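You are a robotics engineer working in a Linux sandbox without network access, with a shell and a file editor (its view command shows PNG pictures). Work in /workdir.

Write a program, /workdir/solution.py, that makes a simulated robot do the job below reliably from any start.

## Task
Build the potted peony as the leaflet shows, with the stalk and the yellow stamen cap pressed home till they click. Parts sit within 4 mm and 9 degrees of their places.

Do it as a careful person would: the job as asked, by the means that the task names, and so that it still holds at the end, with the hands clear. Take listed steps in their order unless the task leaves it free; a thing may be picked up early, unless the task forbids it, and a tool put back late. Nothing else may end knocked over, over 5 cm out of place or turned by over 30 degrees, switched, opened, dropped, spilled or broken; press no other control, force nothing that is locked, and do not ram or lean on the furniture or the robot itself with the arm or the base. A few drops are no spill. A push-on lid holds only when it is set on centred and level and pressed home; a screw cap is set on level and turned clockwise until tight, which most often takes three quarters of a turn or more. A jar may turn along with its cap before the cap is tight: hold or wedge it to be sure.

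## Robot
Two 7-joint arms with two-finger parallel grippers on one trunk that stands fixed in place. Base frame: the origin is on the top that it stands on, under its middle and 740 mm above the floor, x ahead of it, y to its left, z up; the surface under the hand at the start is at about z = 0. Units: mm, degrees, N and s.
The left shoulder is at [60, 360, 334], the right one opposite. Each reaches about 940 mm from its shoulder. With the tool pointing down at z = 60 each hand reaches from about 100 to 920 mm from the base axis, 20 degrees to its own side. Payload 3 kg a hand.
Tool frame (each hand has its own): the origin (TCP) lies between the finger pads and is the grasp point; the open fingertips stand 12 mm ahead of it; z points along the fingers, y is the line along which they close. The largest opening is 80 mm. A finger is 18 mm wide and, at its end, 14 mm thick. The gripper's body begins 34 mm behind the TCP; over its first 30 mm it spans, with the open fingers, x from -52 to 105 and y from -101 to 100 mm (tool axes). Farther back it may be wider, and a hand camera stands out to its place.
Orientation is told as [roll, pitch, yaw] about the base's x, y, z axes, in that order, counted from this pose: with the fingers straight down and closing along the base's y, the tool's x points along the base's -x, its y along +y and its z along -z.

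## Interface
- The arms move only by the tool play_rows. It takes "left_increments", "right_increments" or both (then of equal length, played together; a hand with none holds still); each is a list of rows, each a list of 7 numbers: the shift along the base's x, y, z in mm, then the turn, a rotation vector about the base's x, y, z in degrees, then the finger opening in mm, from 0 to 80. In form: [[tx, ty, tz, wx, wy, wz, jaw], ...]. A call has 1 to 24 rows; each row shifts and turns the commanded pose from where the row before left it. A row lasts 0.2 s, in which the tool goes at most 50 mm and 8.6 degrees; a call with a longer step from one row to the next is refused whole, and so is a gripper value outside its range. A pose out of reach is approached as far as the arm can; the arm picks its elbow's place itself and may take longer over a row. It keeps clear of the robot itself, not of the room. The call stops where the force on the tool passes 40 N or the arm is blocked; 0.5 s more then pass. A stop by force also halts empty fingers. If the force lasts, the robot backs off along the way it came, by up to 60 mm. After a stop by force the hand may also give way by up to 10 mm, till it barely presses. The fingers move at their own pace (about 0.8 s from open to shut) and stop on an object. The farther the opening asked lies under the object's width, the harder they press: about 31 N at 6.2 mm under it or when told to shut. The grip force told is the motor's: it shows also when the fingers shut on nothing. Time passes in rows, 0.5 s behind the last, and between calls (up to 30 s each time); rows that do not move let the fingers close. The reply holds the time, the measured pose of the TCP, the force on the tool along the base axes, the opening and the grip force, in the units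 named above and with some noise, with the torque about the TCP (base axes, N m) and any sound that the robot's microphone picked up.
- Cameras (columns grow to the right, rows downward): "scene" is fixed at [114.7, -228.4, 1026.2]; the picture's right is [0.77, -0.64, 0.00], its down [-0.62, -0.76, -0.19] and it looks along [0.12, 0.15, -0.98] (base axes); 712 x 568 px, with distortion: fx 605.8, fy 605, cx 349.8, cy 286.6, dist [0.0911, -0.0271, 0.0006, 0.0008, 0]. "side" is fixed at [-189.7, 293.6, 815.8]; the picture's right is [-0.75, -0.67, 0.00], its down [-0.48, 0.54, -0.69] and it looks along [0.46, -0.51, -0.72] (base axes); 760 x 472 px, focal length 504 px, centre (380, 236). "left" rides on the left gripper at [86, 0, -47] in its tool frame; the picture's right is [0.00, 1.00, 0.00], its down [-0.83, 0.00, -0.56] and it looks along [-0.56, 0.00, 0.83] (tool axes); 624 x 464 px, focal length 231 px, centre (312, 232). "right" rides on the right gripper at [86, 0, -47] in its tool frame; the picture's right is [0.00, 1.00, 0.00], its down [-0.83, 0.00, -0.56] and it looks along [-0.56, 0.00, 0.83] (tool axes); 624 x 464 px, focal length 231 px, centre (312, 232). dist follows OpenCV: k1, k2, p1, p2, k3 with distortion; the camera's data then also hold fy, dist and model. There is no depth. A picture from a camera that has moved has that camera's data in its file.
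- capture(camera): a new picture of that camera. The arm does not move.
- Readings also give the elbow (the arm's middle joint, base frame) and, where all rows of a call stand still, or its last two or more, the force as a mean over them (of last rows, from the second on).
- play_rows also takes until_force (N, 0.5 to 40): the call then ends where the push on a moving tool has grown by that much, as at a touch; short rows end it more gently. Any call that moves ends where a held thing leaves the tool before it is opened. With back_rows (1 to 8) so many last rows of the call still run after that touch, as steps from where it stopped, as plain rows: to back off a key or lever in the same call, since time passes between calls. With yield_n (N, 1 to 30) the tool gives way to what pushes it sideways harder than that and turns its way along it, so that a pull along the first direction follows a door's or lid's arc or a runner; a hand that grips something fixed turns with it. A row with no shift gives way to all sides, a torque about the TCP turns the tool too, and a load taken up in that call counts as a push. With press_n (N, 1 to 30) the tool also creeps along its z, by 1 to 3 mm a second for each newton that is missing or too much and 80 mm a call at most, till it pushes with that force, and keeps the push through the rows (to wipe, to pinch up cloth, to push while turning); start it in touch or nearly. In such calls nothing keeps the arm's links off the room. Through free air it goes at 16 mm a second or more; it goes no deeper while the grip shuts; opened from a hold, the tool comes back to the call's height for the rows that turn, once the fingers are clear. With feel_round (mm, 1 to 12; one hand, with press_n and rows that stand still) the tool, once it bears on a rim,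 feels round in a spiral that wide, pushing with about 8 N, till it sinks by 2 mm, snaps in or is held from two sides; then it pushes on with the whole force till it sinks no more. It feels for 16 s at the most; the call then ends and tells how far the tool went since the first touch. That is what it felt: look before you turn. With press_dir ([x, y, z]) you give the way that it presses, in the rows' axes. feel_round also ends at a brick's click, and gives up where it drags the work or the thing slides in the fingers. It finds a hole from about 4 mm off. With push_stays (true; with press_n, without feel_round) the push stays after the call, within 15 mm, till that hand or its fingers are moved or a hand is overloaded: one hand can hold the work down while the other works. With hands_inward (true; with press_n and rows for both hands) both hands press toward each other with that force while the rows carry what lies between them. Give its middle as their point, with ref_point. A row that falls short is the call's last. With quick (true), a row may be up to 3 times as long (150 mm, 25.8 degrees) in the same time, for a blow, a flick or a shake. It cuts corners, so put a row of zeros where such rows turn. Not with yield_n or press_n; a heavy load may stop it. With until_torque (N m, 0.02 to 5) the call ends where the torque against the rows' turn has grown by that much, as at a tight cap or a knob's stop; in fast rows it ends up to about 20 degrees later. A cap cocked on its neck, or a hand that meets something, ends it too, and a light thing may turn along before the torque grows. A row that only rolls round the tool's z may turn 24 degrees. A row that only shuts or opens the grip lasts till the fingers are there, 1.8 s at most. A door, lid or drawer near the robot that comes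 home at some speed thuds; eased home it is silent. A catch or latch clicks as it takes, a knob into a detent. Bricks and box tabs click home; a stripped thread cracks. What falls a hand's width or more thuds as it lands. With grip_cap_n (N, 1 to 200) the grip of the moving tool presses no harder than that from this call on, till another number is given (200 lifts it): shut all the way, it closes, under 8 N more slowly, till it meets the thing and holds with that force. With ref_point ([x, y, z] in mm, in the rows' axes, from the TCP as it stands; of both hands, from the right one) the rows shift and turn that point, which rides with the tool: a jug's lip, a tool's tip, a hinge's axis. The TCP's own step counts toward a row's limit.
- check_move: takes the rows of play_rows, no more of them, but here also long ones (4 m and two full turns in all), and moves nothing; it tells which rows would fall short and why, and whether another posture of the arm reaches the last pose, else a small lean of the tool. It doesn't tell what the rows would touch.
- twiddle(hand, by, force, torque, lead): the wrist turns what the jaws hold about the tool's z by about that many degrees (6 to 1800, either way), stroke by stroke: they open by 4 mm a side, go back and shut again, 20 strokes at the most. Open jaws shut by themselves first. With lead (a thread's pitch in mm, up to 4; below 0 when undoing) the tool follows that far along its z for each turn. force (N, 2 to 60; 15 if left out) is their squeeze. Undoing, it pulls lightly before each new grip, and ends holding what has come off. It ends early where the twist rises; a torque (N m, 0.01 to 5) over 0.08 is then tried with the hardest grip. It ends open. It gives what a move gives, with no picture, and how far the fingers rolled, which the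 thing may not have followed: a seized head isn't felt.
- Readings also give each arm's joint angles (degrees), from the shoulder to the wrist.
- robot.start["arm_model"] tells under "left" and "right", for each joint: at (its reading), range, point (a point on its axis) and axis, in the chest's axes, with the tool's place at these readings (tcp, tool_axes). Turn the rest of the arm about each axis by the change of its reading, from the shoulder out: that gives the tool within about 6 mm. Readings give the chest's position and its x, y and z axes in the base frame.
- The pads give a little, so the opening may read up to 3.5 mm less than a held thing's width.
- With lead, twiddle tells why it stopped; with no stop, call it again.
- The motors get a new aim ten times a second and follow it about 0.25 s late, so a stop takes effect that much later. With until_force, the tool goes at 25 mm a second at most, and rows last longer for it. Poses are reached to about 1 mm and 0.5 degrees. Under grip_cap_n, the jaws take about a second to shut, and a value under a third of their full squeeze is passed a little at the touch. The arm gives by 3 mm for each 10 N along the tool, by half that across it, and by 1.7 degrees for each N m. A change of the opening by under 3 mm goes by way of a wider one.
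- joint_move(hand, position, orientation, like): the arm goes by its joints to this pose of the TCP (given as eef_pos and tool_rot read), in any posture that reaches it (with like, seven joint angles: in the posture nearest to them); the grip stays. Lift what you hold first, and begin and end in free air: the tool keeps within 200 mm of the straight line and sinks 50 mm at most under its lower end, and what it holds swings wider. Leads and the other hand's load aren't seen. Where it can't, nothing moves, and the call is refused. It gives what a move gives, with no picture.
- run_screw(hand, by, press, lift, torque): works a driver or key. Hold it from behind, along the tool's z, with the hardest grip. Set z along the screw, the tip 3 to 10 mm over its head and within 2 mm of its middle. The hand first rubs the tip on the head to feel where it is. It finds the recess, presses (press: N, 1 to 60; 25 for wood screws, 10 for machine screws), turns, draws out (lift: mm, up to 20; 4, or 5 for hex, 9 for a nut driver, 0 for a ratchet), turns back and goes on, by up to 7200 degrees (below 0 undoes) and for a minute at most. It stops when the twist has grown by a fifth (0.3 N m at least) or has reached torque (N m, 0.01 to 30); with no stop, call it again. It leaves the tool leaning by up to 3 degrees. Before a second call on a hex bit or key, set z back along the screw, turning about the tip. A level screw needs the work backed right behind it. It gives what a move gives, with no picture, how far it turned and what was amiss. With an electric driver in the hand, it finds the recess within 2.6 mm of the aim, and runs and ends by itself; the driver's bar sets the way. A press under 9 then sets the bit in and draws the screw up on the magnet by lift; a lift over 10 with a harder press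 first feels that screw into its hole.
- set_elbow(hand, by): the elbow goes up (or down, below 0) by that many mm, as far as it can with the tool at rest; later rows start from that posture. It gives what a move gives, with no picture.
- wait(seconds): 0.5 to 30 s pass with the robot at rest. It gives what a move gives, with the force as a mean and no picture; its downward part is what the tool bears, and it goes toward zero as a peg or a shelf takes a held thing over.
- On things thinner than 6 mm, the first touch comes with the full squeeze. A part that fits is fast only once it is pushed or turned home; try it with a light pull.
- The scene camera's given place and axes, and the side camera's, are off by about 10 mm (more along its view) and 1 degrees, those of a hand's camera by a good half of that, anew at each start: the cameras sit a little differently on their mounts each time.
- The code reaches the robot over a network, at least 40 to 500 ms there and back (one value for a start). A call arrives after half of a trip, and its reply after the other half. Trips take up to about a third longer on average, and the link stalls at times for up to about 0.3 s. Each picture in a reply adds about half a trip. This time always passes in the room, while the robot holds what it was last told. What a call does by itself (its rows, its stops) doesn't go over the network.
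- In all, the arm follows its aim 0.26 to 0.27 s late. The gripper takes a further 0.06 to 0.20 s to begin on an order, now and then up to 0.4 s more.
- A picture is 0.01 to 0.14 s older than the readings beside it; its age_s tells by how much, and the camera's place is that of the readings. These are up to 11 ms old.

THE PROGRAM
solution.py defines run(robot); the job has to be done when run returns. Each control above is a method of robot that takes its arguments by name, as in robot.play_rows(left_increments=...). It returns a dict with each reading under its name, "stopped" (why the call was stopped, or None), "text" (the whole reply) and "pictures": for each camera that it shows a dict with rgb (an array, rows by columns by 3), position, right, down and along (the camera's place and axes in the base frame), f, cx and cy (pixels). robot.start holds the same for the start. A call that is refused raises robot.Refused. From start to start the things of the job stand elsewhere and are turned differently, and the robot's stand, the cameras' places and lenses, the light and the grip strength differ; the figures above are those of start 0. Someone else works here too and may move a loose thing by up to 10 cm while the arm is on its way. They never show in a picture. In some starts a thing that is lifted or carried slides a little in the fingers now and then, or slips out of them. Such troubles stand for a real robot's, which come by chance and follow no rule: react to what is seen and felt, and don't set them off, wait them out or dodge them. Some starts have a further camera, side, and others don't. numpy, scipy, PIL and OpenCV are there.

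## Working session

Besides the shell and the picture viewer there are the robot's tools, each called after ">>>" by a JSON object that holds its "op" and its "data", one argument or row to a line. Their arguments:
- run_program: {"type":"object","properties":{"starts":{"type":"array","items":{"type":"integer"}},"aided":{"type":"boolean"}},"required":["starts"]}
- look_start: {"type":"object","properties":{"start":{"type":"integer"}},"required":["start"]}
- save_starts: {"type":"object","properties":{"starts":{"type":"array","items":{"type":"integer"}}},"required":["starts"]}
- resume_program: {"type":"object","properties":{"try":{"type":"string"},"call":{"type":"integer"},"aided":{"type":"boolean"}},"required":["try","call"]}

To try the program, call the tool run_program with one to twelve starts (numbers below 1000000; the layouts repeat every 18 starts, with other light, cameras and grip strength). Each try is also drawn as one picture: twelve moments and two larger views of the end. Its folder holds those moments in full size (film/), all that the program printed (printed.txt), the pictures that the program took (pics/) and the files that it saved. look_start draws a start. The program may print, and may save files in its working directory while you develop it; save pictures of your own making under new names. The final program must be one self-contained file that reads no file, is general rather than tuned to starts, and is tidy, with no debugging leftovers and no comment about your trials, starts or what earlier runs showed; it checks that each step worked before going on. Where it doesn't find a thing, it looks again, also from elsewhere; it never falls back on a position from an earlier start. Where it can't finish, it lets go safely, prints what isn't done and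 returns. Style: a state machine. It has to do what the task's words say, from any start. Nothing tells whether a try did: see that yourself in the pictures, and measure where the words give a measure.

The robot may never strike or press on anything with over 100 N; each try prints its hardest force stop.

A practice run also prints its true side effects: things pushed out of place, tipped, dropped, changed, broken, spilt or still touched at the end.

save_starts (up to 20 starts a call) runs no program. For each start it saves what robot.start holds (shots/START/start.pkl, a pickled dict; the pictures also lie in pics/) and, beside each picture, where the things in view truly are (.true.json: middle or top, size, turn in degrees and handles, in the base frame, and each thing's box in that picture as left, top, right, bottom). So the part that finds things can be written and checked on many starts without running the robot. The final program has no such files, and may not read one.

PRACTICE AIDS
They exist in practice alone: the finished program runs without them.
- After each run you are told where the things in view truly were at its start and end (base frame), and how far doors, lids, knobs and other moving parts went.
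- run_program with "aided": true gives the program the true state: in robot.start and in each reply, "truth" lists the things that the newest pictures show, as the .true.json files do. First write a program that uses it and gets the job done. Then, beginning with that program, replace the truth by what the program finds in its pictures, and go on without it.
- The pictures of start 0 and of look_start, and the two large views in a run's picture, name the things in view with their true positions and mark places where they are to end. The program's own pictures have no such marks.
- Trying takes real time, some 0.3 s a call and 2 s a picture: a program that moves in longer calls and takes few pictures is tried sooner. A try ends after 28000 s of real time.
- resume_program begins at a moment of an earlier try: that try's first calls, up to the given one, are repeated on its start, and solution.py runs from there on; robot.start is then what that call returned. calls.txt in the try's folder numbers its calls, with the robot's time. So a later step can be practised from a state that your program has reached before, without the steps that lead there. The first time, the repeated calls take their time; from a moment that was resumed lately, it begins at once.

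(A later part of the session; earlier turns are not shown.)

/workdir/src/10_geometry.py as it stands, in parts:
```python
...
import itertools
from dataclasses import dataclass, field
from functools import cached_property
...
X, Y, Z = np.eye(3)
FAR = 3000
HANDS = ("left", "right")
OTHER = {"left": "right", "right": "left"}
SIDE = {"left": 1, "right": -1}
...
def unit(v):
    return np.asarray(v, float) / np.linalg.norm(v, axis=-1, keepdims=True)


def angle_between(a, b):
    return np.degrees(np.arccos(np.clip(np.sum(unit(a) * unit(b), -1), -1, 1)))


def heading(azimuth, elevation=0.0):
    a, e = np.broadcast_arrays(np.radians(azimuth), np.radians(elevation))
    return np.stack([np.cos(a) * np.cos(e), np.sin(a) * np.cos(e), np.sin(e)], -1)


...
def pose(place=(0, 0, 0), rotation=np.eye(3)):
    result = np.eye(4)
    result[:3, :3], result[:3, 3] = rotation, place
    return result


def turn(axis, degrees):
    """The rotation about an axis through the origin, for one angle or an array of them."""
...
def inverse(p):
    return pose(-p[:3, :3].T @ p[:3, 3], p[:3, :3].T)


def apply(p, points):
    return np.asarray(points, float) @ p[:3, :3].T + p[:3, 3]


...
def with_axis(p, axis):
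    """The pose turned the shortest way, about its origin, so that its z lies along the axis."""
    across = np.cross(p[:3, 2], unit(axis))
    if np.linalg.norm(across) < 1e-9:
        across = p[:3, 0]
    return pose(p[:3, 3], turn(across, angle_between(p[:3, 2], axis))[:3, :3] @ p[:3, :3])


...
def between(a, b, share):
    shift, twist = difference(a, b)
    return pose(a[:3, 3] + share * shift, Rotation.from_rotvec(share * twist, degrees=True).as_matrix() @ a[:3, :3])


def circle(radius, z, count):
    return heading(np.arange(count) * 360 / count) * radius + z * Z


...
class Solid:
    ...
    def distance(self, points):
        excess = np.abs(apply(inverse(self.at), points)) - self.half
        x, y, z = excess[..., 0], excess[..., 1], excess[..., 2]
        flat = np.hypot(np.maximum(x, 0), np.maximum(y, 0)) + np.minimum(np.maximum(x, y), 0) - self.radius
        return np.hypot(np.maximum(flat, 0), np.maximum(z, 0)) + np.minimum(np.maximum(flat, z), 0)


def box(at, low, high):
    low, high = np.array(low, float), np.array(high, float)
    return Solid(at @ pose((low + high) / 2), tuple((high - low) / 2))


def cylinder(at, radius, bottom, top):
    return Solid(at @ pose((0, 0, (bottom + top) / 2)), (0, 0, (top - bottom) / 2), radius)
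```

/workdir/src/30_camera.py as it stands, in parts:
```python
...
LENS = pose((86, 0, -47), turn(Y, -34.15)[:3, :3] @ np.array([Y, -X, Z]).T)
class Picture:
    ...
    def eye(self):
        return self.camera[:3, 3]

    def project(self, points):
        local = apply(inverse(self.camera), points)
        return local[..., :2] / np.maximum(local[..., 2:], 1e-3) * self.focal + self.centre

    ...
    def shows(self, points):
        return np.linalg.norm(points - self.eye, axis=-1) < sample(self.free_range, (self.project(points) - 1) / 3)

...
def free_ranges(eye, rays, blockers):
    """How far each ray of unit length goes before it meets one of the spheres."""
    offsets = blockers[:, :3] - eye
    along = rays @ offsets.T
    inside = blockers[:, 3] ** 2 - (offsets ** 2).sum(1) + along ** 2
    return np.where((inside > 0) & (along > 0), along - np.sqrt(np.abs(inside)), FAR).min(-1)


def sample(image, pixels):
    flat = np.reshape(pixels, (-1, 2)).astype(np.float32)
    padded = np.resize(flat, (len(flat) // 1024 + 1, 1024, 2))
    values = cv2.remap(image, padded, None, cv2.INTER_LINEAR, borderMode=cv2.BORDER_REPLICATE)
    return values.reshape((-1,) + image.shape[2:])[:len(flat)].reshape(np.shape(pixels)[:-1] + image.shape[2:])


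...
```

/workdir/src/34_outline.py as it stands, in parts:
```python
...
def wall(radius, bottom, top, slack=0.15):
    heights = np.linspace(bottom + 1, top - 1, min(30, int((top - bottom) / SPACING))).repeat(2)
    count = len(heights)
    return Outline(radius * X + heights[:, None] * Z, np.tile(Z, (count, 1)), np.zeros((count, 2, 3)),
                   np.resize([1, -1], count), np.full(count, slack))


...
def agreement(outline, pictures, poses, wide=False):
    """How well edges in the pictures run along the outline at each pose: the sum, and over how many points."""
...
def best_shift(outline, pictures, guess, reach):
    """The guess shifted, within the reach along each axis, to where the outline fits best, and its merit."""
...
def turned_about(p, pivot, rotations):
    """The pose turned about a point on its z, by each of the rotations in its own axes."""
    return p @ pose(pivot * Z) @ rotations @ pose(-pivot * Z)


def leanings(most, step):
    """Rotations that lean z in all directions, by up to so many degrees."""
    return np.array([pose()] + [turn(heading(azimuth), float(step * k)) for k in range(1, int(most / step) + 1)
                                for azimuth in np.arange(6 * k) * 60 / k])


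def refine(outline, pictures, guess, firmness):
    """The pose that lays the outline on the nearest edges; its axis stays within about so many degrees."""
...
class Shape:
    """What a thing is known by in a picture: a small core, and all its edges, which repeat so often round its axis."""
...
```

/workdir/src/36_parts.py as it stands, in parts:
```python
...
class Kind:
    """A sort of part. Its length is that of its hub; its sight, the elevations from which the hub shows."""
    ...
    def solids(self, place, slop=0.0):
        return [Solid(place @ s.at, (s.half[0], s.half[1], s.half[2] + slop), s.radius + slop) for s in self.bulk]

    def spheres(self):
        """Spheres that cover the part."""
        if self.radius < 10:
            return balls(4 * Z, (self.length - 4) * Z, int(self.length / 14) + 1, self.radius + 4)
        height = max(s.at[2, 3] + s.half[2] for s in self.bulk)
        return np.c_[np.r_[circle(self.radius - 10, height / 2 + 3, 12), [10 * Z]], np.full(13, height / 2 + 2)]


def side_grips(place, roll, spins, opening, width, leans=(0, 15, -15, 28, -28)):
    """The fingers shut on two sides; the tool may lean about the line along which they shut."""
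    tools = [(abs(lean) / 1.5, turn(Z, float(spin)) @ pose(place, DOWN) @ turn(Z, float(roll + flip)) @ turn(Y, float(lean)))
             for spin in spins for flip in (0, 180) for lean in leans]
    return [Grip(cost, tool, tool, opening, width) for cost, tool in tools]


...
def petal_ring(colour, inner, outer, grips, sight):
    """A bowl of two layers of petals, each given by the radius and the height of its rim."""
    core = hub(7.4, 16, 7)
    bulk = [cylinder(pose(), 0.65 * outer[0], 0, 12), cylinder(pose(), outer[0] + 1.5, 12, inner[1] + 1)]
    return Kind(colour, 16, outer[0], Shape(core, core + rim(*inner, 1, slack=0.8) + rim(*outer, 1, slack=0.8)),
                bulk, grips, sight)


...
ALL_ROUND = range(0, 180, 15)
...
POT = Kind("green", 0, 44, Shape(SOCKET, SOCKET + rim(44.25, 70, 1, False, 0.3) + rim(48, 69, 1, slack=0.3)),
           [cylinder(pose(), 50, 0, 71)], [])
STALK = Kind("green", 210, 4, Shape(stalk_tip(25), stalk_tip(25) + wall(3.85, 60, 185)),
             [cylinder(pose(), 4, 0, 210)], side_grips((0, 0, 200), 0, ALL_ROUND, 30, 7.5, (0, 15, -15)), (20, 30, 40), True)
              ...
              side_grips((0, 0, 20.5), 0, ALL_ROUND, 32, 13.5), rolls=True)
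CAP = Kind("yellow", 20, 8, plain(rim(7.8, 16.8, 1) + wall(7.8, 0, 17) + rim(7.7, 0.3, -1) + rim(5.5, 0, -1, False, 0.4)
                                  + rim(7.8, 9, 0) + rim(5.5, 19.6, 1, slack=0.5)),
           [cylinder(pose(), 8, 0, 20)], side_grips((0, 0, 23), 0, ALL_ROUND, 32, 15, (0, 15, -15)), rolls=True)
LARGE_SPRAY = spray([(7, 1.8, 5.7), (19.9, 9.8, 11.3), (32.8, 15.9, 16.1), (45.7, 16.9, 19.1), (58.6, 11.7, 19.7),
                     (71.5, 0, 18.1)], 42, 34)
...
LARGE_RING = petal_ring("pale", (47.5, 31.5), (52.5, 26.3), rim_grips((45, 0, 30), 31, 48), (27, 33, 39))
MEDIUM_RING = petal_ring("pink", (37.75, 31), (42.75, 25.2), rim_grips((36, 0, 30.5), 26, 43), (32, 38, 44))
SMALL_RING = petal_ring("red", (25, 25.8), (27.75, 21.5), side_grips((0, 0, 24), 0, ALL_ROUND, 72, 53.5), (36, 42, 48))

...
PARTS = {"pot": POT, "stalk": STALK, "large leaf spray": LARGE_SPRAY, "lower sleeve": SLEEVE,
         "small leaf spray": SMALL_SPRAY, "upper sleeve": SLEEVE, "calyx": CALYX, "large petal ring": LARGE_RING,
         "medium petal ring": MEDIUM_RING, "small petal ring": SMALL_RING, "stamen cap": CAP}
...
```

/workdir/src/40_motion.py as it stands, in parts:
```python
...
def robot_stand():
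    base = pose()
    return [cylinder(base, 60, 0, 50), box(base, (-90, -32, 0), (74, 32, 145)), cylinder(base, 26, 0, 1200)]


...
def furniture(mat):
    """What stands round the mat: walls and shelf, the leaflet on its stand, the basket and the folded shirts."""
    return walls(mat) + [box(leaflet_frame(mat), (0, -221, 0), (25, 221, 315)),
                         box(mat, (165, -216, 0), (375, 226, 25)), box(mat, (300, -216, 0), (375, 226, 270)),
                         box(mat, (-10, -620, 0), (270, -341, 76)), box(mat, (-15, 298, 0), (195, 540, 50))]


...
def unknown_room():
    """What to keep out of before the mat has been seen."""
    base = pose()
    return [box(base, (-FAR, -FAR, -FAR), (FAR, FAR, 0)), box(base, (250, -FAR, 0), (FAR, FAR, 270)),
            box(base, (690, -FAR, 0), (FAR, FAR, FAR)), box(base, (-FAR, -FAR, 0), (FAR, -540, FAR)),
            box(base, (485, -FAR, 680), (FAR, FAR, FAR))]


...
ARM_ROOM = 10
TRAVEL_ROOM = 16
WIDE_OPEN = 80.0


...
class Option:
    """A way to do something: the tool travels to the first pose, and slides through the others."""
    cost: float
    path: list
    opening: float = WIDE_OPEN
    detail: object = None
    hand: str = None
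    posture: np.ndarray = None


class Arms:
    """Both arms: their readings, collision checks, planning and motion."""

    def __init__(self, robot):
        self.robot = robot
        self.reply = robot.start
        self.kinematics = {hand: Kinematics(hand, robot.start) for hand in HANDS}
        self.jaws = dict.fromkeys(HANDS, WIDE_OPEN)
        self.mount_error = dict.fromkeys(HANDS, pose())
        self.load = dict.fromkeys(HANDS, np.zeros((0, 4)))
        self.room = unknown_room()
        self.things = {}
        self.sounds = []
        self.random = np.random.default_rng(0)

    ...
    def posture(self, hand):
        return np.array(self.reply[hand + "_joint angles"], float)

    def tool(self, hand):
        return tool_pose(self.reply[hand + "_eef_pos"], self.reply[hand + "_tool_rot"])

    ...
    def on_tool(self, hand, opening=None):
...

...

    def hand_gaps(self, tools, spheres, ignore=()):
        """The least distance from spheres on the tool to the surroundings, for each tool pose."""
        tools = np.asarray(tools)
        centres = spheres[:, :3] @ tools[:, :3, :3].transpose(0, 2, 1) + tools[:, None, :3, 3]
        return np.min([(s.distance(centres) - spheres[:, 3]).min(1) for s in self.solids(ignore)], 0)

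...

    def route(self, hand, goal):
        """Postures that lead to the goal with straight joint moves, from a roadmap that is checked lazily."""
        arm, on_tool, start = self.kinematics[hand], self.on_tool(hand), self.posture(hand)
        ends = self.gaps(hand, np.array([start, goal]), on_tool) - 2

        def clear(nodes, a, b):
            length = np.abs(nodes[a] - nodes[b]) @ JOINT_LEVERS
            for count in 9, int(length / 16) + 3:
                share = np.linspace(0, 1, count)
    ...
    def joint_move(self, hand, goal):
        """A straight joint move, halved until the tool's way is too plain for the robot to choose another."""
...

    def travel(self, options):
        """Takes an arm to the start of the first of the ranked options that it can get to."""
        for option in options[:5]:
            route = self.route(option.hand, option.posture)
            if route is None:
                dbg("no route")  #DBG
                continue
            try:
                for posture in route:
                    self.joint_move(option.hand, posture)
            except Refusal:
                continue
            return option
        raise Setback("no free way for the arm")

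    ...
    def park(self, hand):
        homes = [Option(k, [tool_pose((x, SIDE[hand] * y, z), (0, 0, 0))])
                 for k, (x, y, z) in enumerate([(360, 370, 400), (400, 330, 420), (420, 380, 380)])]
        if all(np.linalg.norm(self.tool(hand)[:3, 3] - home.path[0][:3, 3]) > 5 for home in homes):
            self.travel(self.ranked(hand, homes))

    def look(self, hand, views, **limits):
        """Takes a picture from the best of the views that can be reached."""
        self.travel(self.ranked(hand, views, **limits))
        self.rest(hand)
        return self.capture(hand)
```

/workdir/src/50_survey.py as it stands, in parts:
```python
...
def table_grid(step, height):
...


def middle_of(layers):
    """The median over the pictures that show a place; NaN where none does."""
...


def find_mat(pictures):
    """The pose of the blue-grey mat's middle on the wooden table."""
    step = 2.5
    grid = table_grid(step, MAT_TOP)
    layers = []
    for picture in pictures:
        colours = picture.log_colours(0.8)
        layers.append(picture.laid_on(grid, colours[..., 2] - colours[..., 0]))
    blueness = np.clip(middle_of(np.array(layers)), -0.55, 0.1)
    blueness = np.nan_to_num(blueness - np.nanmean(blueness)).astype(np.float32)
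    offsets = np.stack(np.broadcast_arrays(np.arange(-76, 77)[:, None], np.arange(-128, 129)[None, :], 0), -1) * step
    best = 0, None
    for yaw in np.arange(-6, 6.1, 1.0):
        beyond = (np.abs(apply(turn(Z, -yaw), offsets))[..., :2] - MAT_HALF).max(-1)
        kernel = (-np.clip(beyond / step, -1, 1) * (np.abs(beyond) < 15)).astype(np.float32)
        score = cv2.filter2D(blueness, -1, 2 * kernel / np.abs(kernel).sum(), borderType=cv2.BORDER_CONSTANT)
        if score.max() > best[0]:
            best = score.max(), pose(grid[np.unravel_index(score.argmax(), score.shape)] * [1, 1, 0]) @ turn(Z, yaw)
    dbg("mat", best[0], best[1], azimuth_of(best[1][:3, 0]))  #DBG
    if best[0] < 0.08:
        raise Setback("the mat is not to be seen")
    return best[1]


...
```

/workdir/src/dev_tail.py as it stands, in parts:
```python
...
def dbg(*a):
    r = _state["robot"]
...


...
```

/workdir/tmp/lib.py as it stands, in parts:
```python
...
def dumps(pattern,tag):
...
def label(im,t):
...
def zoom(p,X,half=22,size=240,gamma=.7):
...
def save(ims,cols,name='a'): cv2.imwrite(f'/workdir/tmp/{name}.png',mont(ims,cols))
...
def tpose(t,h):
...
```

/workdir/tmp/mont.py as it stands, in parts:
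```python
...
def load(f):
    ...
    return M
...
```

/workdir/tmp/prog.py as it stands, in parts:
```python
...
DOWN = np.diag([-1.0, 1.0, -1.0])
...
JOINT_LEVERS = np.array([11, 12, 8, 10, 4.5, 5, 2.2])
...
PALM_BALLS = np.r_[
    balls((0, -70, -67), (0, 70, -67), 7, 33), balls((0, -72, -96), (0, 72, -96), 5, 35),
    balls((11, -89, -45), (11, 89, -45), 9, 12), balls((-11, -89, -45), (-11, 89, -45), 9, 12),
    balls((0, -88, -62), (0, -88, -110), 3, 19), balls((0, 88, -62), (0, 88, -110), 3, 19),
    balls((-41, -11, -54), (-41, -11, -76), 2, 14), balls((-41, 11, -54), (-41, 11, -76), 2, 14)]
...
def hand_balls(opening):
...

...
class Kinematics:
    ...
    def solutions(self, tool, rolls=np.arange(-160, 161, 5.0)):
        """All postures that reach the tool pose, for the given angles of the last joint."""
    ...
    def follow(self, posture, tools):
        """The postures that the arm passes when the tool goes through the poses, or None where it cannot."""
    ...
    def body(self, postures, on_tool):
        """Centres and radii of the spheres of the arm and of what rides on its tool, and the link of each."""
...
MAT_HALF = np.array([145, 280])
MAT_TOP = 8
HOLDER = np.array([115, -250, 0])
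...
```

View /workdir/tmp/a.png

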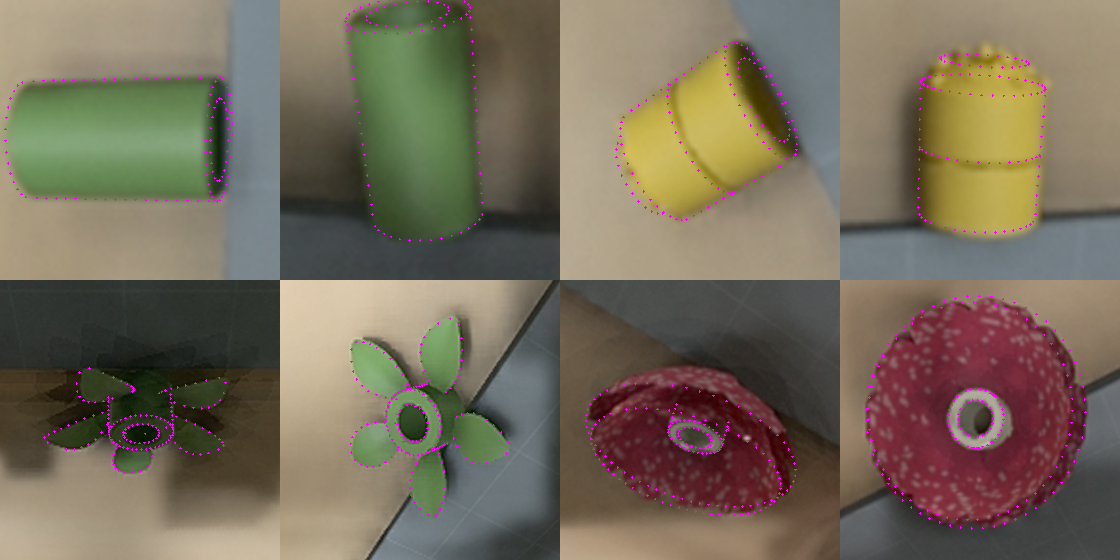

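```bash
cd /workdir; cat > tmp/t12.py <<'E'
exec(open('/workdir/tmp/lib.py').read())
d=[d for d in dumps('011_start0','close') if d['thing']['name']=='stamen cap'][0]; ps=d['pictures']
o=wall(7.8,0,16)+rim(7.7,0.3,-1)
g=pose((168.5,137.9,7.8))@turn(Y,-90.)
s,P=best_shift(o,ps,g,(3,3,3)); P=refine(o,ps,P,5); print(P[:3,3],P[:3,2])
def sc(o): 
    a,c=agreement(o,ps,P[None]); return round((a/np.maximum(c,1))[0],2).item()
print([(z,sc(rim(7.8,z,0))) for z in np.arange(7.5,11,.5).tolist()]); print([(z,sc(rim(7.8,z,0))) for z in np.arange(15.5,19,.5).tolist()])
print([(r,sc(rim(r,0,-1,False))) for r in np.arange(4,7.5,.5).tolist()])
for r in (3,4.5,6): print(r,[(z,sc(rim(r,z,1,False))) for z in np.arange(18,23,1).tolist()])
E
python3 tmp/t12.py
python3 - <<'E'
s=open('/workdir/src/50_survey.py').read()
a=s.index('def find_mat'); b=s.index('    blueness = np.nan_to_num')
s=s[:a]+'''def chroma_at(picture, points):
    """The picture's chroma at the points; NaN where it does not show them."""
    return np.where(picture.shows(points)[..., None], sample(picture.chroma(), picture.project(points)), np.nan)


def find_mat(pictures):
    """The pose of the blue-grey mat's middle on the wooden table."""
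    step = 2.5
    grid = table_grid(step, MAT_TOP)
    blueness = np.clip(middle_of(np.array([chroma_at(p, grid) @ [-1, 1] for p in pictures])), -0.55, 0.1)
'''+s[b:]
s=s.rstrip('\n')+'''


# Chroma less that of the mat, which takes out the cast of the camera and the light.
COLOURS = {"mat": (0, 0), "wood": (0.23, -0.27), "grey": (0.1, -0.07), "teal": (-0.8, 0), "green": (-0.25, -0.57),
           "pale": (0.28, 0), "pink": (0.62, 0.15), "red": (1.15, 0.27), "yellow": (0.27, -1.05)}
MAP_STEP = 2.0


def mat_chroma(pictures, mat):
    points = apply(mat, np.stack(np.meshgrid(*[np.arange(-h, h, 8) for h in MAT_HALF], [MAT_TOP]), -1).reshape(-1, 3))
    return np.nanmedian([chroma_at(picture, points) for picture in pictures], (0, 1))


class ColourMap:
    """The table from above, in a plane at the height of what is sought: how much each place has of each colour."""

    def __init__(self, pictures, casts, height):
        self.grid = table_grid(MAP_STEP, height)
        chroma = np.array([chroma_at(p, self.grid) - casts[p.hand] for p in pictures], np.float32)
        self.chroma, self.total = chroma, sum(self.nearness(chroma, colour) for colour in COLOURS)

    @staticmethod
    def nearness(chroma, colour):
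        red, blue = COLOURS[colour]
        return ((chroma[..., 0] - red) ** 2 + (chroma[..., 1] - blue) ** 2 + 0.002) ** -2

    def spot(self, kind, taken):
        """Where, outside of the solids, the part's footprint stands out best: its pose on the table, or None."""
        share = np.nan_to_num(middle_of(self.nearness(self.chroma, kind.colour) / self.total))
        marked = share > 0.02
        share[marked] *= clearances(taken, self.grid[marked][:, None], 0.0) > 1
        span = np.arange(-int(kind.radius / MAP_STEP) - 12, int(kind.radius / MAP_STEP) + 13) * MAP_STEP
        offsets, best = np.stack(np.broadcast_arrays(span[:, None], span, 0.0), -1), (0.3, None)
        for spin in np.arange(0, 360 / kind.shape.folds, 8.0) if kind.shape.folds else [0.0]:
            beyond = kind.footprint(apply(turn(Z, -spin), offsets))
            inside, around = beyond < -1, (beyond > 4 + 4 * kind.rolls) & (beyond < 12 + 4 * kind.rolls)
            score = cv2.filter2D(share, -1, inside / inside.sum() - around / around.sum(), borderType=cv2.BORDER_CONSTANT)
            if score.max() > best[0]:
                place = self.grid[np.unravel_index(score.argmax(), score.shape)]
                best = score.max(), pose((*place[:2], MAT_TOP / 2)) @ turn(Z, spin)
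        dbg("  spot", kind.colour, kind.radius, best[0], best[1])  #DBG
        return best[1]
'''
open('/workdir/src/50_survey.py','w').write(s)

s=open('/workdir/src/10_geometry.py').read()
s=s.replace('''def box(at, low, high):''','''def clearances(solids, centres, radii):
    """The least room, up to PLENTY, between the solids and each row of spheres."""
    points, sizes = centres.reshape(-1, 3), np.broadcast_to(radii, centres.shape[:-1]).ravel()
    room = np.full(len(points), float(PLENTY))
    for solid, apart in zip(solids, cdist(np.reshape([s.at[:3, 3] for s in solids], (-1, 3)), points)):
        near = apart - sizes < np.linalg.norm(solid.half) + solid.radius + PLENTY
        if near.any():
            room[near] = np.minimum(room[near], solid.distance(points[near]) - sizes[near])
    return room.reshape(centres.shape[:-1]).min(-1)


def box(at, low, high):''').replace("FAR = 3000\n","FAR = 3000\nPLENTY = 45\n")
open('/workdir/src/10_geometry.py','w').write(s)

s=open('/workdir/src/36_parts.py').read()
s=s.replace('''    def spheres(self):''','''    def footprint(self, points):
        """How far points in the part's frame lie outside of it, as seen along its axis."""
        if not self.shape.folds:
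            return np.hypot(points[..., 0], points[..., 1]) - self.radius
        margin = self.shape.whole.points[len(self.shape.core.points):, :2].reshape(self.shape.folds, -1, 2)
        blades = [cv2.convexHull(np.r_[blade, [[0, 0]]].astype(np.float32)) for blade in margin]
        return np.reshape([-max(cv2.pointPolygonTest(blade, point, True) for blade in blades)
                           for point in points[..., :2].reshape(-1, 2).tolist()], points.shape[:-1])

    def spheres(self):''')
open('/workdir/src/36_parts.py','w').write(s)
E
cat > tmp/t13.py <<'E'
exec(open('/workdir/tmp/lib.py').read())
for sv in dumps('011*','survey'):
    t0=time.time(); ps=sv['pictures']; mat=find_mat(ps); casts={h:mat_chroma([p for p in ps if p.hand==h],mat) for h in HANDS}
    taken=furniture(mat)+robot_stand()+[cylinder(mat@pose(HOLDER),30,0,100)]
    lo,hi=ColourMap(ps,casts,20),ColourMap(ps,casts,68); print(time.time()-t0)
    for n in sorted(PARTS,key=lambda n:(n!='pot',-PARTS[n].radius)):
        k=PARTS[n]
        if k is STALK: continue
        P=(hi if k is POT else lo).spot(k,taken)
        if P is None: continue
        taken+=k.solids(P,12 if k is POT else 6)
        t=min([t for t in ps[0].truth+ps[1].truth+sv['truth'] if 'yaw' in t],key=lambda t:np.linalg.norm(tpose(t,0)[:2,3]-P[:2,3]))
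        print('     ',n,'=',t['name'],(P[:2,3]-tpose(t,0)[:2,3]).round())
    for n in ('lower sleeve','stamen cap','calyx','large petal ring'): lo.spot(PARTS[n],taken)
    print(time.time()-t0)
E
python3 tmp/t13.py | awk '{printf "%s%s", $0, (/spot/?"":"\n")}' | sed 's/z\[[^]]*\]//g; s/\[ c\]//g'
```

```text
[168.65 137.83   6.24] [-0.99 -0.01  0.13]
[(7.5, -0.15), (8.0, 0.08), (8.5, 0.38), (9.0, 0.29), (9.5, 0.4), (10.0, 0.47), (10.5, 0.15)]
[(15.5, -0.18), (16.0, -0.05), (16.5, 0.14), (17.0, 0.28), (17.5, 0.29), (18.0, 0.27), (18.5, 0.19)]
[(4.0, 0.49), (4.5, 0.54), (5.0, 0.59), (5.5, 0.64), (6.0, 0.72), (6.5, 0.83), (7.0, 0.95)]
3 [(18, -0.19), (19, 0.18), (20, 0.35), (21, 0.24), (22, 0.18)]
4.5 [(18, 0.12), (19, 0.06), (20, 0.34), (21, 0.13), (22, 0.12)]
6 [(18, 0.23), (19, 0.0), (20, 0.13), (21, 0.16), (22, 0.19)]
 mat 0.42 [315. -50.   0.]  0.00
7.665030479431152
   spot green 44 0.87 [ 262. -164.    4.]       pot = weighted pot [-2. -3.]
   spot green 71.50 0.91 [380. 146.   4.]       large leaf spray = large leaf spray [-1. -1.]
   spot pale 52.50 0.89 [ 296. -324.    4.]       large petal ring = large petal ring [ 0. -7.]
   spot green 52 0.90 [242. 168.   4.]       small leaf spray = small leaf spray [-0.  0.]
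   spot pink 42.75 0.84 [112. -34.   4.]       medium petal ring = medium petal ring [0. 0.]
   spot red 27.75 0.71 [  82. -156.    4.]       small petal ring = small petal ring [1. 0.]
   spot green 26.60 0.91 [252.  48.   4.]       calyx = calyx [ 0. -3.]
   spot yellow 8 0.51 [162. 132.   4.]       stamen cap = stamen cap [ 3. -6.]
   spot green 7 0.96 [ 366. -174.    4.]       lower sleeve = stem sleeve [ 1. -1.]
   spot green 7 0.92 [160.  48.   4.]       upper sleeve = stem sleeve [ 3. -7.]
   spot green 7 0.65 [ 228. -224.    4.]    spot yellow 8 0.30 None   spot green 26.60 0.30 None   spot pale 52.50 0.30 None13.421618223190308
 mat 0.39 [315.  50.   0.]  0.00
8.800400495529175
   spot green 44 0.89 [252.  36.   4.]       pot = weighted pot [-2.  0.]
   spot green 71.50 0.93 [380. 246.   4.]       large leaf spray = large leaf spray [-1. -1.]
   spot pale 52.50 0.90 [386. -94.   4.]       large petal ring = large petal ring [ 1. -4.]
   spot green 52 0.90 [176. 268.   4.]       small leaf spray = small leaf spray [-1.  2.]
   spot pink 42.75 0.87 [ 208. -190.    4.]       medium petal ring = medium petal ring [-2. -8.]
   spot red 27.75 0.70 [96. 10.  4.]       small petal ring = small petal ring [0. 0.]
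   spot green 26.60 0.45 [160. 146.   4.]       calyx = calyx [ 2. -2.]
   spot yellow 8 0.98 [338.  50.   4.]       stamen cap = stamen cap [ 0. -1.]
   spot green 7 0.98 [272. 314.   4.]       lower sleeve = stem sleeve [0. 1.]
   spot green 7 0.97 [218. -42.   4.]       upper sleeve = stem sleeve [0. 0.]
   spot green 7 0.30 None   spot yellow 8 0.30 None   spot green 26.60 0.30 None   spot pale 52.50 0.30 None13.474159955978394
 mat 0.46 [ 365. -100.    0.]  0.00
7.57551383972168
   spot green 44 0.87 [262. -96.   4.]       pot = weighted pot [-3.  1.]
   spot green 71.50 0.93 [430.  96.   4.]       large leaf spray = large leaf spray [-1. -1.]
   spot pale 52.50 0.84 [ 378. -254.    4.]       large petal ring = large petal ring [ 1. -3.]
   spot green 52 0.87 [166. 158.   4.]       small leaf spray = small leaf spray [ 4. -4.]
   spot pink 42.75 0.90 [ 186. -344.    4.]       medium petal ring = medium petal ring [ 0. -3.]
   spot red 27.75 0.30 None   spot green 26.60 0.89 [292. 136.   4.]       calyx = calyx [-1.  0.]
   spot yellow 8 0.99 [ 434. -370.    4.]       stamen cap = stamen cap [ 0. -2.]
   spot green 7 0.98 [418. -90.   4.]       lower sleeve = stem sleeve [0. 0.]
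   spot green 7 0.87 [182.  54.   4.]       upper sleeve = stem sleeve [ 0. -1.]
   spot green 7 0.30 None   spot yellow 8 0.30 None   spot green 26.60 0.30 None   spot pale 52.50 0.30 None13.917982339859009
```

```bash
cd /workdir; cat > tmp/t14.py <<'E'
exec(open('/workdir/tmp/lib.py').read())
sv=next(dumps('011_start12','survey')); t=[t for t in sv['truth'] if t['name']=='small petal ring'][0]; print(t)
ps=sv['pictures']; casts={h:mat_chroma([p for p in ps if p.hand==h],sv['mat']) for h in HANDS}
c=np.array(t['centre'])+[0,0,8]
for p in ps: print(p.number,p.eye.round(),chroma_at(p,c+circle(14,0,3)).mean(0)-casts[p.hand],[x['centre'] for x in p.truth if x['name']=='small petal ring'])
save([label(zoom(p,c,60,150)[0],str(p.number)) for p in ps],9)
E
python3 tmp/t14.py
```

```text
{'name': 'small petal ring', 'centre': [208.0, -233.0, 16.0], 'size': [54.0, 56.0, 27.0], 'yaw': 113.0, 'tilt': 36, 'foot_top_z': [-17.0, 50.0]}
1 [313. 340. 473.] [nan nan] [[208.0, -233.0, 16.0]]
2 [ 513. -349.  451.] [nan nan] [[208.0, -233.0, 16.0]]
3 [259. 117. 407.] [0.87 0.13] [[208.0, -233.0, 16.0]]
4 [249. -45. 406.] [0.99 0.17] [[208.0, -233.0, 16.0]]
5 [437. 153. 407.] [0.91 0.17] [[208.0, -233.0, 16.0]]
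6 [428. -38. 406.] [0.93 0.19] [[208.0, -233.0, 16.0]]
7 [400.  -5. 333.] [nan nan] [[208.0, -233.0, 16.0]]
8 [ 498. -114.  389.] [nan nan] [[208.0, -233.0, 16.0]]
9 [414.  97. 339.] [nan nan] [[208.0, -233.0, 16.0]]
10 [510.  -4. 398.] [0.92 0.19] [[208.0, -233.0, 16.0]]
11 [ 246. -311.  402.] [0.94 0.15] [[208.0, -233.0, 16.0]]
12 [ 238. -153.  403.] [0.91 0.1 ] [[208.0, -233.0, 16.0]]
13 [ 426. -354.  403.] [0.97 0.2 ] [[208.0, -233.0, 16.0]]
14 [ 418. -166.  403.] [1.01 0.22] [[208.0, -233.0, 16.0]]
15 [ 397. -195.  331.] [nan nan] [[208.0, -233.0, 16.0]]
16 [ 490. -111.  382.] [0.99 0.19] [[208.0, -233.0, 16.0]]
17 [ 419. -304.  394.] [nan nan] [[208.0, -233.0, 16.0]]
18 [ 513. -218.  393.] [nan nan] [[208.0, -233.0, 16.0]]
```

View /workdir/tmp/a.png

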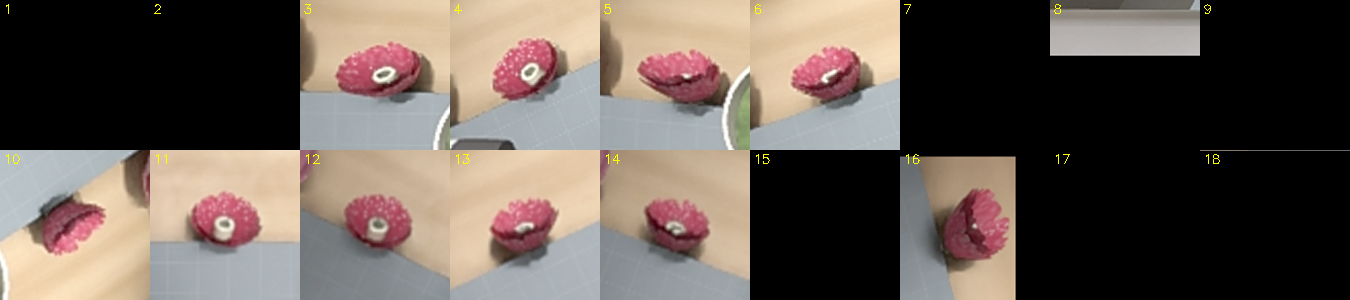

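```bash
cd /workdir; python3 - <<'E'
s=open('/workdir/src/50_survey.py').read()
s=s[:s.index('# Chroma less that')]+'''# Chroma less that of the mat, which takes out the cast of the camera and the light.
COLOURS = {"ground": [(0, 0), (0.23, -0.27), (0.1, -0.07), (-0.8, 0)], "green": [(-0.25, -0.57)], "pale": [(0.28, 0)],
           "pink": [(0.6, 0.14), (1.05, 0.22)], "yellow": [(0.27, -1.0)]}
MAP_STEP = 2.0


def mat_chroma(pictures, mat):
    points = apply(mat, np.stack(np.meshgrid(*[np.arange(-h, h, 8) for h in MAT_HALF], [MAT_TOP]), -1).reshape(-1, 3))
    return np.nanmedian([chroma_at(picture, points) for picture in pictures], (0, 1))


def colour_maps(pictures, casts, height, screens):
    """The table from above, in a plane at this height: how much of each colour each place has in most pictures."""
    grid, shares = table_grid(MAP_STEP, height), {colour: [] for colour in COLOURS}
    for picture in pictures:
        chroma = (chroma_at(picture, grid) - casts[picture.hand]).astype(np.float32)
        rays = grid[::3, ::3] - picture.eye
        hidden = (free_ranges(picture.eye, unit(rays), screens) < FAR) | (angle_between(rays, -Z) > 58)
        chroma[cv2.resize(hidden.astype(np.uint8), chroma.shape[1::-1]) > 0] = np.nan
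        nearness = {colour: sum(((chroma[..., 0] - red) ** 2 + (chroma[..., 1] - blue) ** 2 + 0.002) ** -2
                                for red, blue in samples) for colour, samples in COLOURS.items()}
        for colour in COLOURS:
            shares[colour].append(nearness[colour] / sum(nearness.values()))
    return {colour: np.nan_to_num(middle_of(np.array(layers))) for colour, layers in shares.items()}


def spot(kind, maps, taken):
    """Where, outside of the solids, the part's footprint stands out best: its pose on the table, or None."""
    grid, share = table_grid(MAP_STEP, 20), maps[kind.colour].copy()
    marked = share > 0.02
    share[marked] *= clearances(taken, grid[marked][:, None], 0.0) > 1
    span = np.arange(-int(kind.radius / MAP_STEP) - 12, int(kind.radius / MAP_STEP) + 13) * MAP_STEP
    offsets = np.stack(np.broadcast_arrays(span[:, None], span, 0.0), -1)
    best, margin = (0.45 if kind.radius > 40 else 0.28, None), 8 if kind.rolls else 4
    for spin in np.arange(0, 360 / kind.shape.folds, 8.0) if kind.shape.folds else [0.0]:
        beyond = kind.footprint(apply(turn(Z, -spin), offsets))
        inside, around = beyond < -1, (beyond > margin) & (beyond < margin + 8)
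        score = cv2.filter2D(share, -1, inside / inside.sum() - around / around.sum(), borderType=cv2.BORDER_CONSTANT)
        if score.max() > best[0]:
            place = grid[np.unravel_index(score.argmax(), score.shape)]
            best = score.max(), pose((*place[:2], MAT_TOP / 2)) @ turn(Z, spin)
    dbg("  spot", kind.colour, kind.radius, best[0], best[1] if best[1] is None else best[1][:2, 3])  #DBG
    return best[1]


def resting_poses(kind, place):
    """Guesses at how a part seen there may rest: upright, leaning, or on its side."""
    if kind is STALK:
        return [place]
    upright = turned_about(pose((*place[:2, 3], MAT_TOP / 2)), kind.shape.core.points[0, 2],
                           leanings(12 if kind is POT else 48, 12))
    lying = [pose((*place[:2, 3], 12)) @ turn(Z, azimuth) @ turn(Y, 90.0) @ pose(-kind.length / 2 * Z)
             for azimuth in np.arange(0, 360, 15.0)]
    return list(upright) + lying * kind.rolls


# ---------------------------------------------------------------------------------------------------- close views

EYE_TO_TOOL = [(abs(lift - 20) / 5, turn(Z, float(roll)) @ turn(X, -float(lift)) @ inverse(LENS))
               for roll in range(0, 360, 30) for lift in (12, 28)]


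def eyes_round(centre, elevations, ranges=(125, 165)):
    """Places for the camera all round the centre, each with a cost."""
    middle = elevations[len(elevations) // 2]
    return [((distance - ranges[0]) / 4 + abs(elevation - middle) / 3, centre + distance * heading(azimuth, elevation))
            for azimuth in range(0, 360, 20) for elevation in elevations for distance in ranges]


def apart_from(picture, centre, eyes):
    """The eyes from which the centre is seen across the way that the picture shows it, the squarest cheapest."""
    angles = angle_between(np.array([eye for _, eye in eyes]) - centre, picture.eye - centre)
    return [(cost + max(0, 55 - angle, angle - 120) / 1.5, eye) for (cost, eye), angle in zip(eyes, angles) if angle > 30]


def line_is_free(eye, point, solids, from_point=12):
    reach = np.linalg.norm(eye - point)
    return clearances(solids, point + np.arange(from_point, reach, 4)[:, None] * unit(eye - point), 0.0) > 1.5


def views_from(eyes, target):
    options = []
    for cost, eye in eyes:
        camera = with_axis(pose(eye, DOWN), target - eye)
        options += [Option(cost + extra, [camera @ to_tool]) for extra, to_tool in EYE_TO_TOOL]
    return options


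'''
s=s.replace("(free_ranges(picture.eye, unit(rays), screens) < FAR)","(free_ranges(picture.eye, unit(rays), screens) < FAR)")
open('/workdir/src/50_survey.py','w').write(s)

s=open('/workdir/src/30_camera.py').read()
s=s.replace("FAR).min(-1)","FAR).min(-1, initial=FAR)")
open('/workdir/src/30_camera.py','w').write(s)

s=open('/workdir/src/36_parts.py').read()
a=s.index('CAP = Kind('); b=s.index('LARGE_SPRAY =')
s=s[:a]+'''CAP_BODY = rim(7.8, 17, 1) + wall(7.8, 0, 17) + rim(7.7, 0.2, -1)
CAP = Kind("yellow", 20, 8, Shape(CAP_BODY, CAP_BODY + rim(7.8, 9, 0, slack=0.5) + rim(4.5, 20, 1, slack=0.6)),
           [cylinder(pose(), 8, 0, 20)], side_grips((0, 0, 23), 0, ALL_ROUND, 32, 15, (0, 15, -15)), rolls=True)
'''+s[b:]
s=s.replace('petal_ring("red"','petal_ring("pink"')
open('/workdir/src/36_parts.py','w').write(s)

s=open('/workdir/src/40_motion.py').read()
a=s.index('    def hand_gaps('); b=s.index('    def route(')
s=s[:a]+'''    def hand_gaps(self, hand, tools, spheres, ignore=()):
        """The least room that spheres on the tool have to the surroundings and the other arm, for each tool pose."""
        tools = np.asarray(tools)
        centres = spheres[:, :3] @ tools[:, :3, :3].transpose(0, 2, 1) + tools[:, None, :3, 3]
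        return np.minimum(clearances(self.solids(ignore), centres, spheres[:, 3]),
                          self.room_to_other(hand, centres, spheres[:, 3]))

    def room_to_other(self, hand, centres, radii):
        other = np.r_[self.spheres(OTHER[hand]), self.claimed[OTHER[hand]]]
        apart = (cdist(centres.reshape(-1, 3), other[:, :3]) - other[:, 3]).min(1).reshape(centres.shape[:-1])
        return (apart - radii).min(1) - 6

    def gaps(self, hand, postures, on_tool, ignore=()):
        """The least room that the arm has to the surroundings, the other arm and itself, for each posture."""
        centres, radii, links = self.kinematics[hand].body(postures, on_tool)
        moving = links >= 2
        room = [clearances(self.solids(ignore), centres[:, moving], radii[moving] + ARM_ROOM * (links[moving] < 7)),
                self.room_to_other(hand, centres[:, moving], radii[moving])]
        for near, far, allowance in (links <= 2, links >= 5, -5), (links == 5, links == 8, 16):
            apart = np.linalg.norm(centres[:, near, None] - centres[:, None, far], axis=-1)
            room.append((apart - radii[near, None] - radii[far]).min((1, 2)) + allowance)
        return np.min(room, 0)

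    def glide(self, hand, posture, path, opening, ignore=()):
        """The postures in which the bare hand slides along the path, or None where it cannot."""
        steps = along(path)
        if self.hand_gaps(hand, steps, hand_balls(opening), ignore).min() < SNUG:
            return None
        passed = self.kinematics[hand].follow(posture, steps)
        return passed if passed is not None and self.gaps(hand, passed, hand_balls(opening), ignore).min() >= SNUG else None

    # planning

    def posture_costs(self, hand, postures):
        slack = self.kinematics[hand].slack(postures)
        travel = np.abs(postures - self.posture(hand)) @ JOINT_LEVERS / 160
        return travel + 1.5 * np.maximum(0, 18 - slack) + np.abs(postures[:, 2]) / 10

    def with_posture(self, hand, option, ignore):
        """The option with the best posture for it, or None."""
        arm, loaded = self.kinematics[hand], self.on_tool(hand, option.opening)
        room = self.hand_gaps(hand, along(option.path), hand_balls(option.opening), ignore).min() if option.path[1:] else PLENTY
        if room < SNUG or self.hand_gaps(hand, option.path[:1], loaded)[0] < 6:
            return None
        postures = arm.solutions(option.path[0])
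        if not len(postures):
            return None
        postures = postures[np.argsort(self.posture_costs(hand, postures))[:60]]
        gaps = self.gaps(hand, postures, loaded)
        costs = option.cost + self.posture_costs(hand, postures) + 0.4 * np.maximum(0, 30 - gaps) + 3 * max(0, 6 - room)
        for k in [k for k in np.argsort(costs) if gaps[k] > 5][:12:3]:
            passed = self.glide(hand, postures[k], option.path, option.opening, ignore) if option.path[1:] else postures[[k]]
            if passed is not None:
                return replace(option, cost=costs[k] + 1.5 * max(0, 12 - arm.slack(passed).min()), posture=postures[k])
        return None

    def ranked(self, hand, options, ignore=(), enough=10):
        """The options that the arm can carry out, each with its posture, the best first.

        The things to ignore count at the first pose only, and so does the load.
        """
        options = [replace(o, cost=o.cost + self.whim * self.random.random()) for o in options]
        starts, now = np.reshape([o.path[0] for o in options], (-1, 4, 4)), self.tool(hand)
        turns = np.degrees(np.arccos(np.clip(((starts[:, :3, :3] * now[:3, :3]).sum((1, 2)) - 1) / 2, -1, 1)))
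        order, found = np.argsort(np.array([o.cost for o in options]) + turns / 18), []
        for first in range(0, len(order), 40):
            batch = order[first:first + 40]
            for k in batch[self.hand_gaps(hand, starts[batch], PALM_BALLS) > 6]:
                found += filter(None, [self.with_posture(hand, options[k], ignore)])
                if len(found) >= enough:
                    return sorted(found, key=lambda o: o.cost)
        return sorted(found, key=lambda o: o.cost)

'''+s[b:]
s=s.replace("WIDE_OPEN = 80.0\n","SNUG = 0.5\nWIDE_OPEN = 80.0\n")
s=s.replace('''    hand: str = None
    posture: np.ndarray = None

''','''    posture: np.ndarray = None


def along(path):
    """Poses on the straight lines through the path, after its first."""
    return [between(a, b, share) for a, b in zip(path, path[1:]) for share in (1 / 3, 2 / 3, 1)]

''')
s=s.replace("        self.room = unknown_room()\n","        self.claimed = dict.fromkeys(HANDS, np.zeros((0, 4)))\n        self.whim = 0.0\n        self.room = unknown_room()\n")
s=s.replace("def travel(self, options):","def travel(self, hand, options):").replace("self.route(option.hand, option.posture)","self.route(hand, option.posture)").replace("self.joint_move(option.hand, posture)","self.joint_move(hand, posture)")
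s=s.replace("self.travel(self.ranked(hand, homes))","self.travel(hand, self.ranked(hand, homes))").replace("def look(self, hand, views, **limits):","def look(self, hand, views):").replace("self.travel(self.ranked(hand, views, **limits))","self.travel(hand, self.ranked(hand, views))")
open('/workdir/src/40_motion.py','w').write(s)
s=open('/workdir/src/10_geometry.py').read()
s=s.replace("import dataclass, field","import dataclass, replace")
open('/workdir/src/10_geometry.py','w').write(s)
E
grep -n "def travel" -A 18 src/40_motion.py; grep -h "as much as was asked\|left the tool" -r runs/0*/printed.txt | head -5; grep -h "" runs/006_start17/calls.txt | sed -n '1,3p;138,145p' | cut -c1-220
```

```text
257:    def travel(self, hand, options):
258-        """Takes an arm to the start of the first of the ranked options that it can get to."""
259-        for option in options[:5]:
260-            route = self.route(hand, option.posture)
261-            if route is None:
262-                dbg("no route")  #DBG
263-                continue
264-            try:
265-                for posture in route:
266-                    self.joint_move(hand, posture)
267-            except Refusal:
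268-                continue
269-            return option
270-        raise Setback("no free way for the arm")
271-
272-    def rows(self, hand, steps, **limits):
273-        """Plays steps of shift and turn, with the jaws as last told; tells why they were stopped."""
274-        rows = [[*map(float, step), self.jaws[hand]] for step in steps]
275-        for first in range(0, len(rows), 24):
ll down 152.7 [430.7, 195.6, 34.3] [0.0, -0.2, 89.9] F [0.2, -0.5, 1.1] T [0.03, -0.01, -0.03] open 24.2 0.1 {'stopped': "stopped in row 8 (left hand): the force on the tool changed by as much as was asked; the commanded pose now lies on the row's line, as far along as the tool got", 'stopped in row 8 (left hand)': "the force on the tool changed by as much as was asked; the commanded pose now lies on the row's line, as far along as the tool got"}
STOP stopped in row 7 (left hand): the held thing left the tool; the commanded pose is now the measured one
lifted 156.7 [430.6, 195.3, 160.8] [-0.1, 0.0, 89.9] F [0.1, 0.6, -0.3] T [-0.01, 0.04, 0.01] open 0.0 16.8 {'stopped': 'stopped in row 7 (left hand): the held thing left the tool; the commanded pose is now the measured one', 'stopped in row 7 (left hand)': 'the held thing left the tool; the commanded pose is now the measured one'}
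ll thread 183.8 [346.5, 0.8, 266.6] [-0.2, 0.2, -0.2] F [0.0, 0.2, 0.7] T [0.0, -0.01, -0.02] open 0.0 16.8 {'stopped': "stopped in row 13 (left hand): the force on the tool changed by as much as was asked; the commanded pose now lies on the row's line, as far along as the tool got", 'stopped in row 13 (left hand)': "the force on the tool changed by as much as was asked; the commanded pose now lies on the row's line, as far along as the tool got"}
ca down 261.1 [249.8, 80.0, 32.9] [0.1, 0.0, -40.0] F [0.3, -0.8, 1.8] T [-0.02, -0.04, 0.0] open 24.2 0.0 {'stopped': "stopped in row 7 (left hand): the force on the tool changed by as much as was asked; the commanded pose now lies on the row's line, as far along as the tool got", 'stopped in row 7 (left hand)': "the force on the tool changed by as much as was asked; the commanded pose now lies on the row's line, as far along as the tool got"}
1 4.0 s joint_move
2 5.0 s joint_move
3 6.1 s play_rows
138 133.9 s capture
139 135.3 s joint_move
140 136.1 s play_rows
141 136.1 s capture
142 137.3 s joint_move
143 138.1 s play_rows
144 138.1 s capture
145 140.5 s joint_move
```

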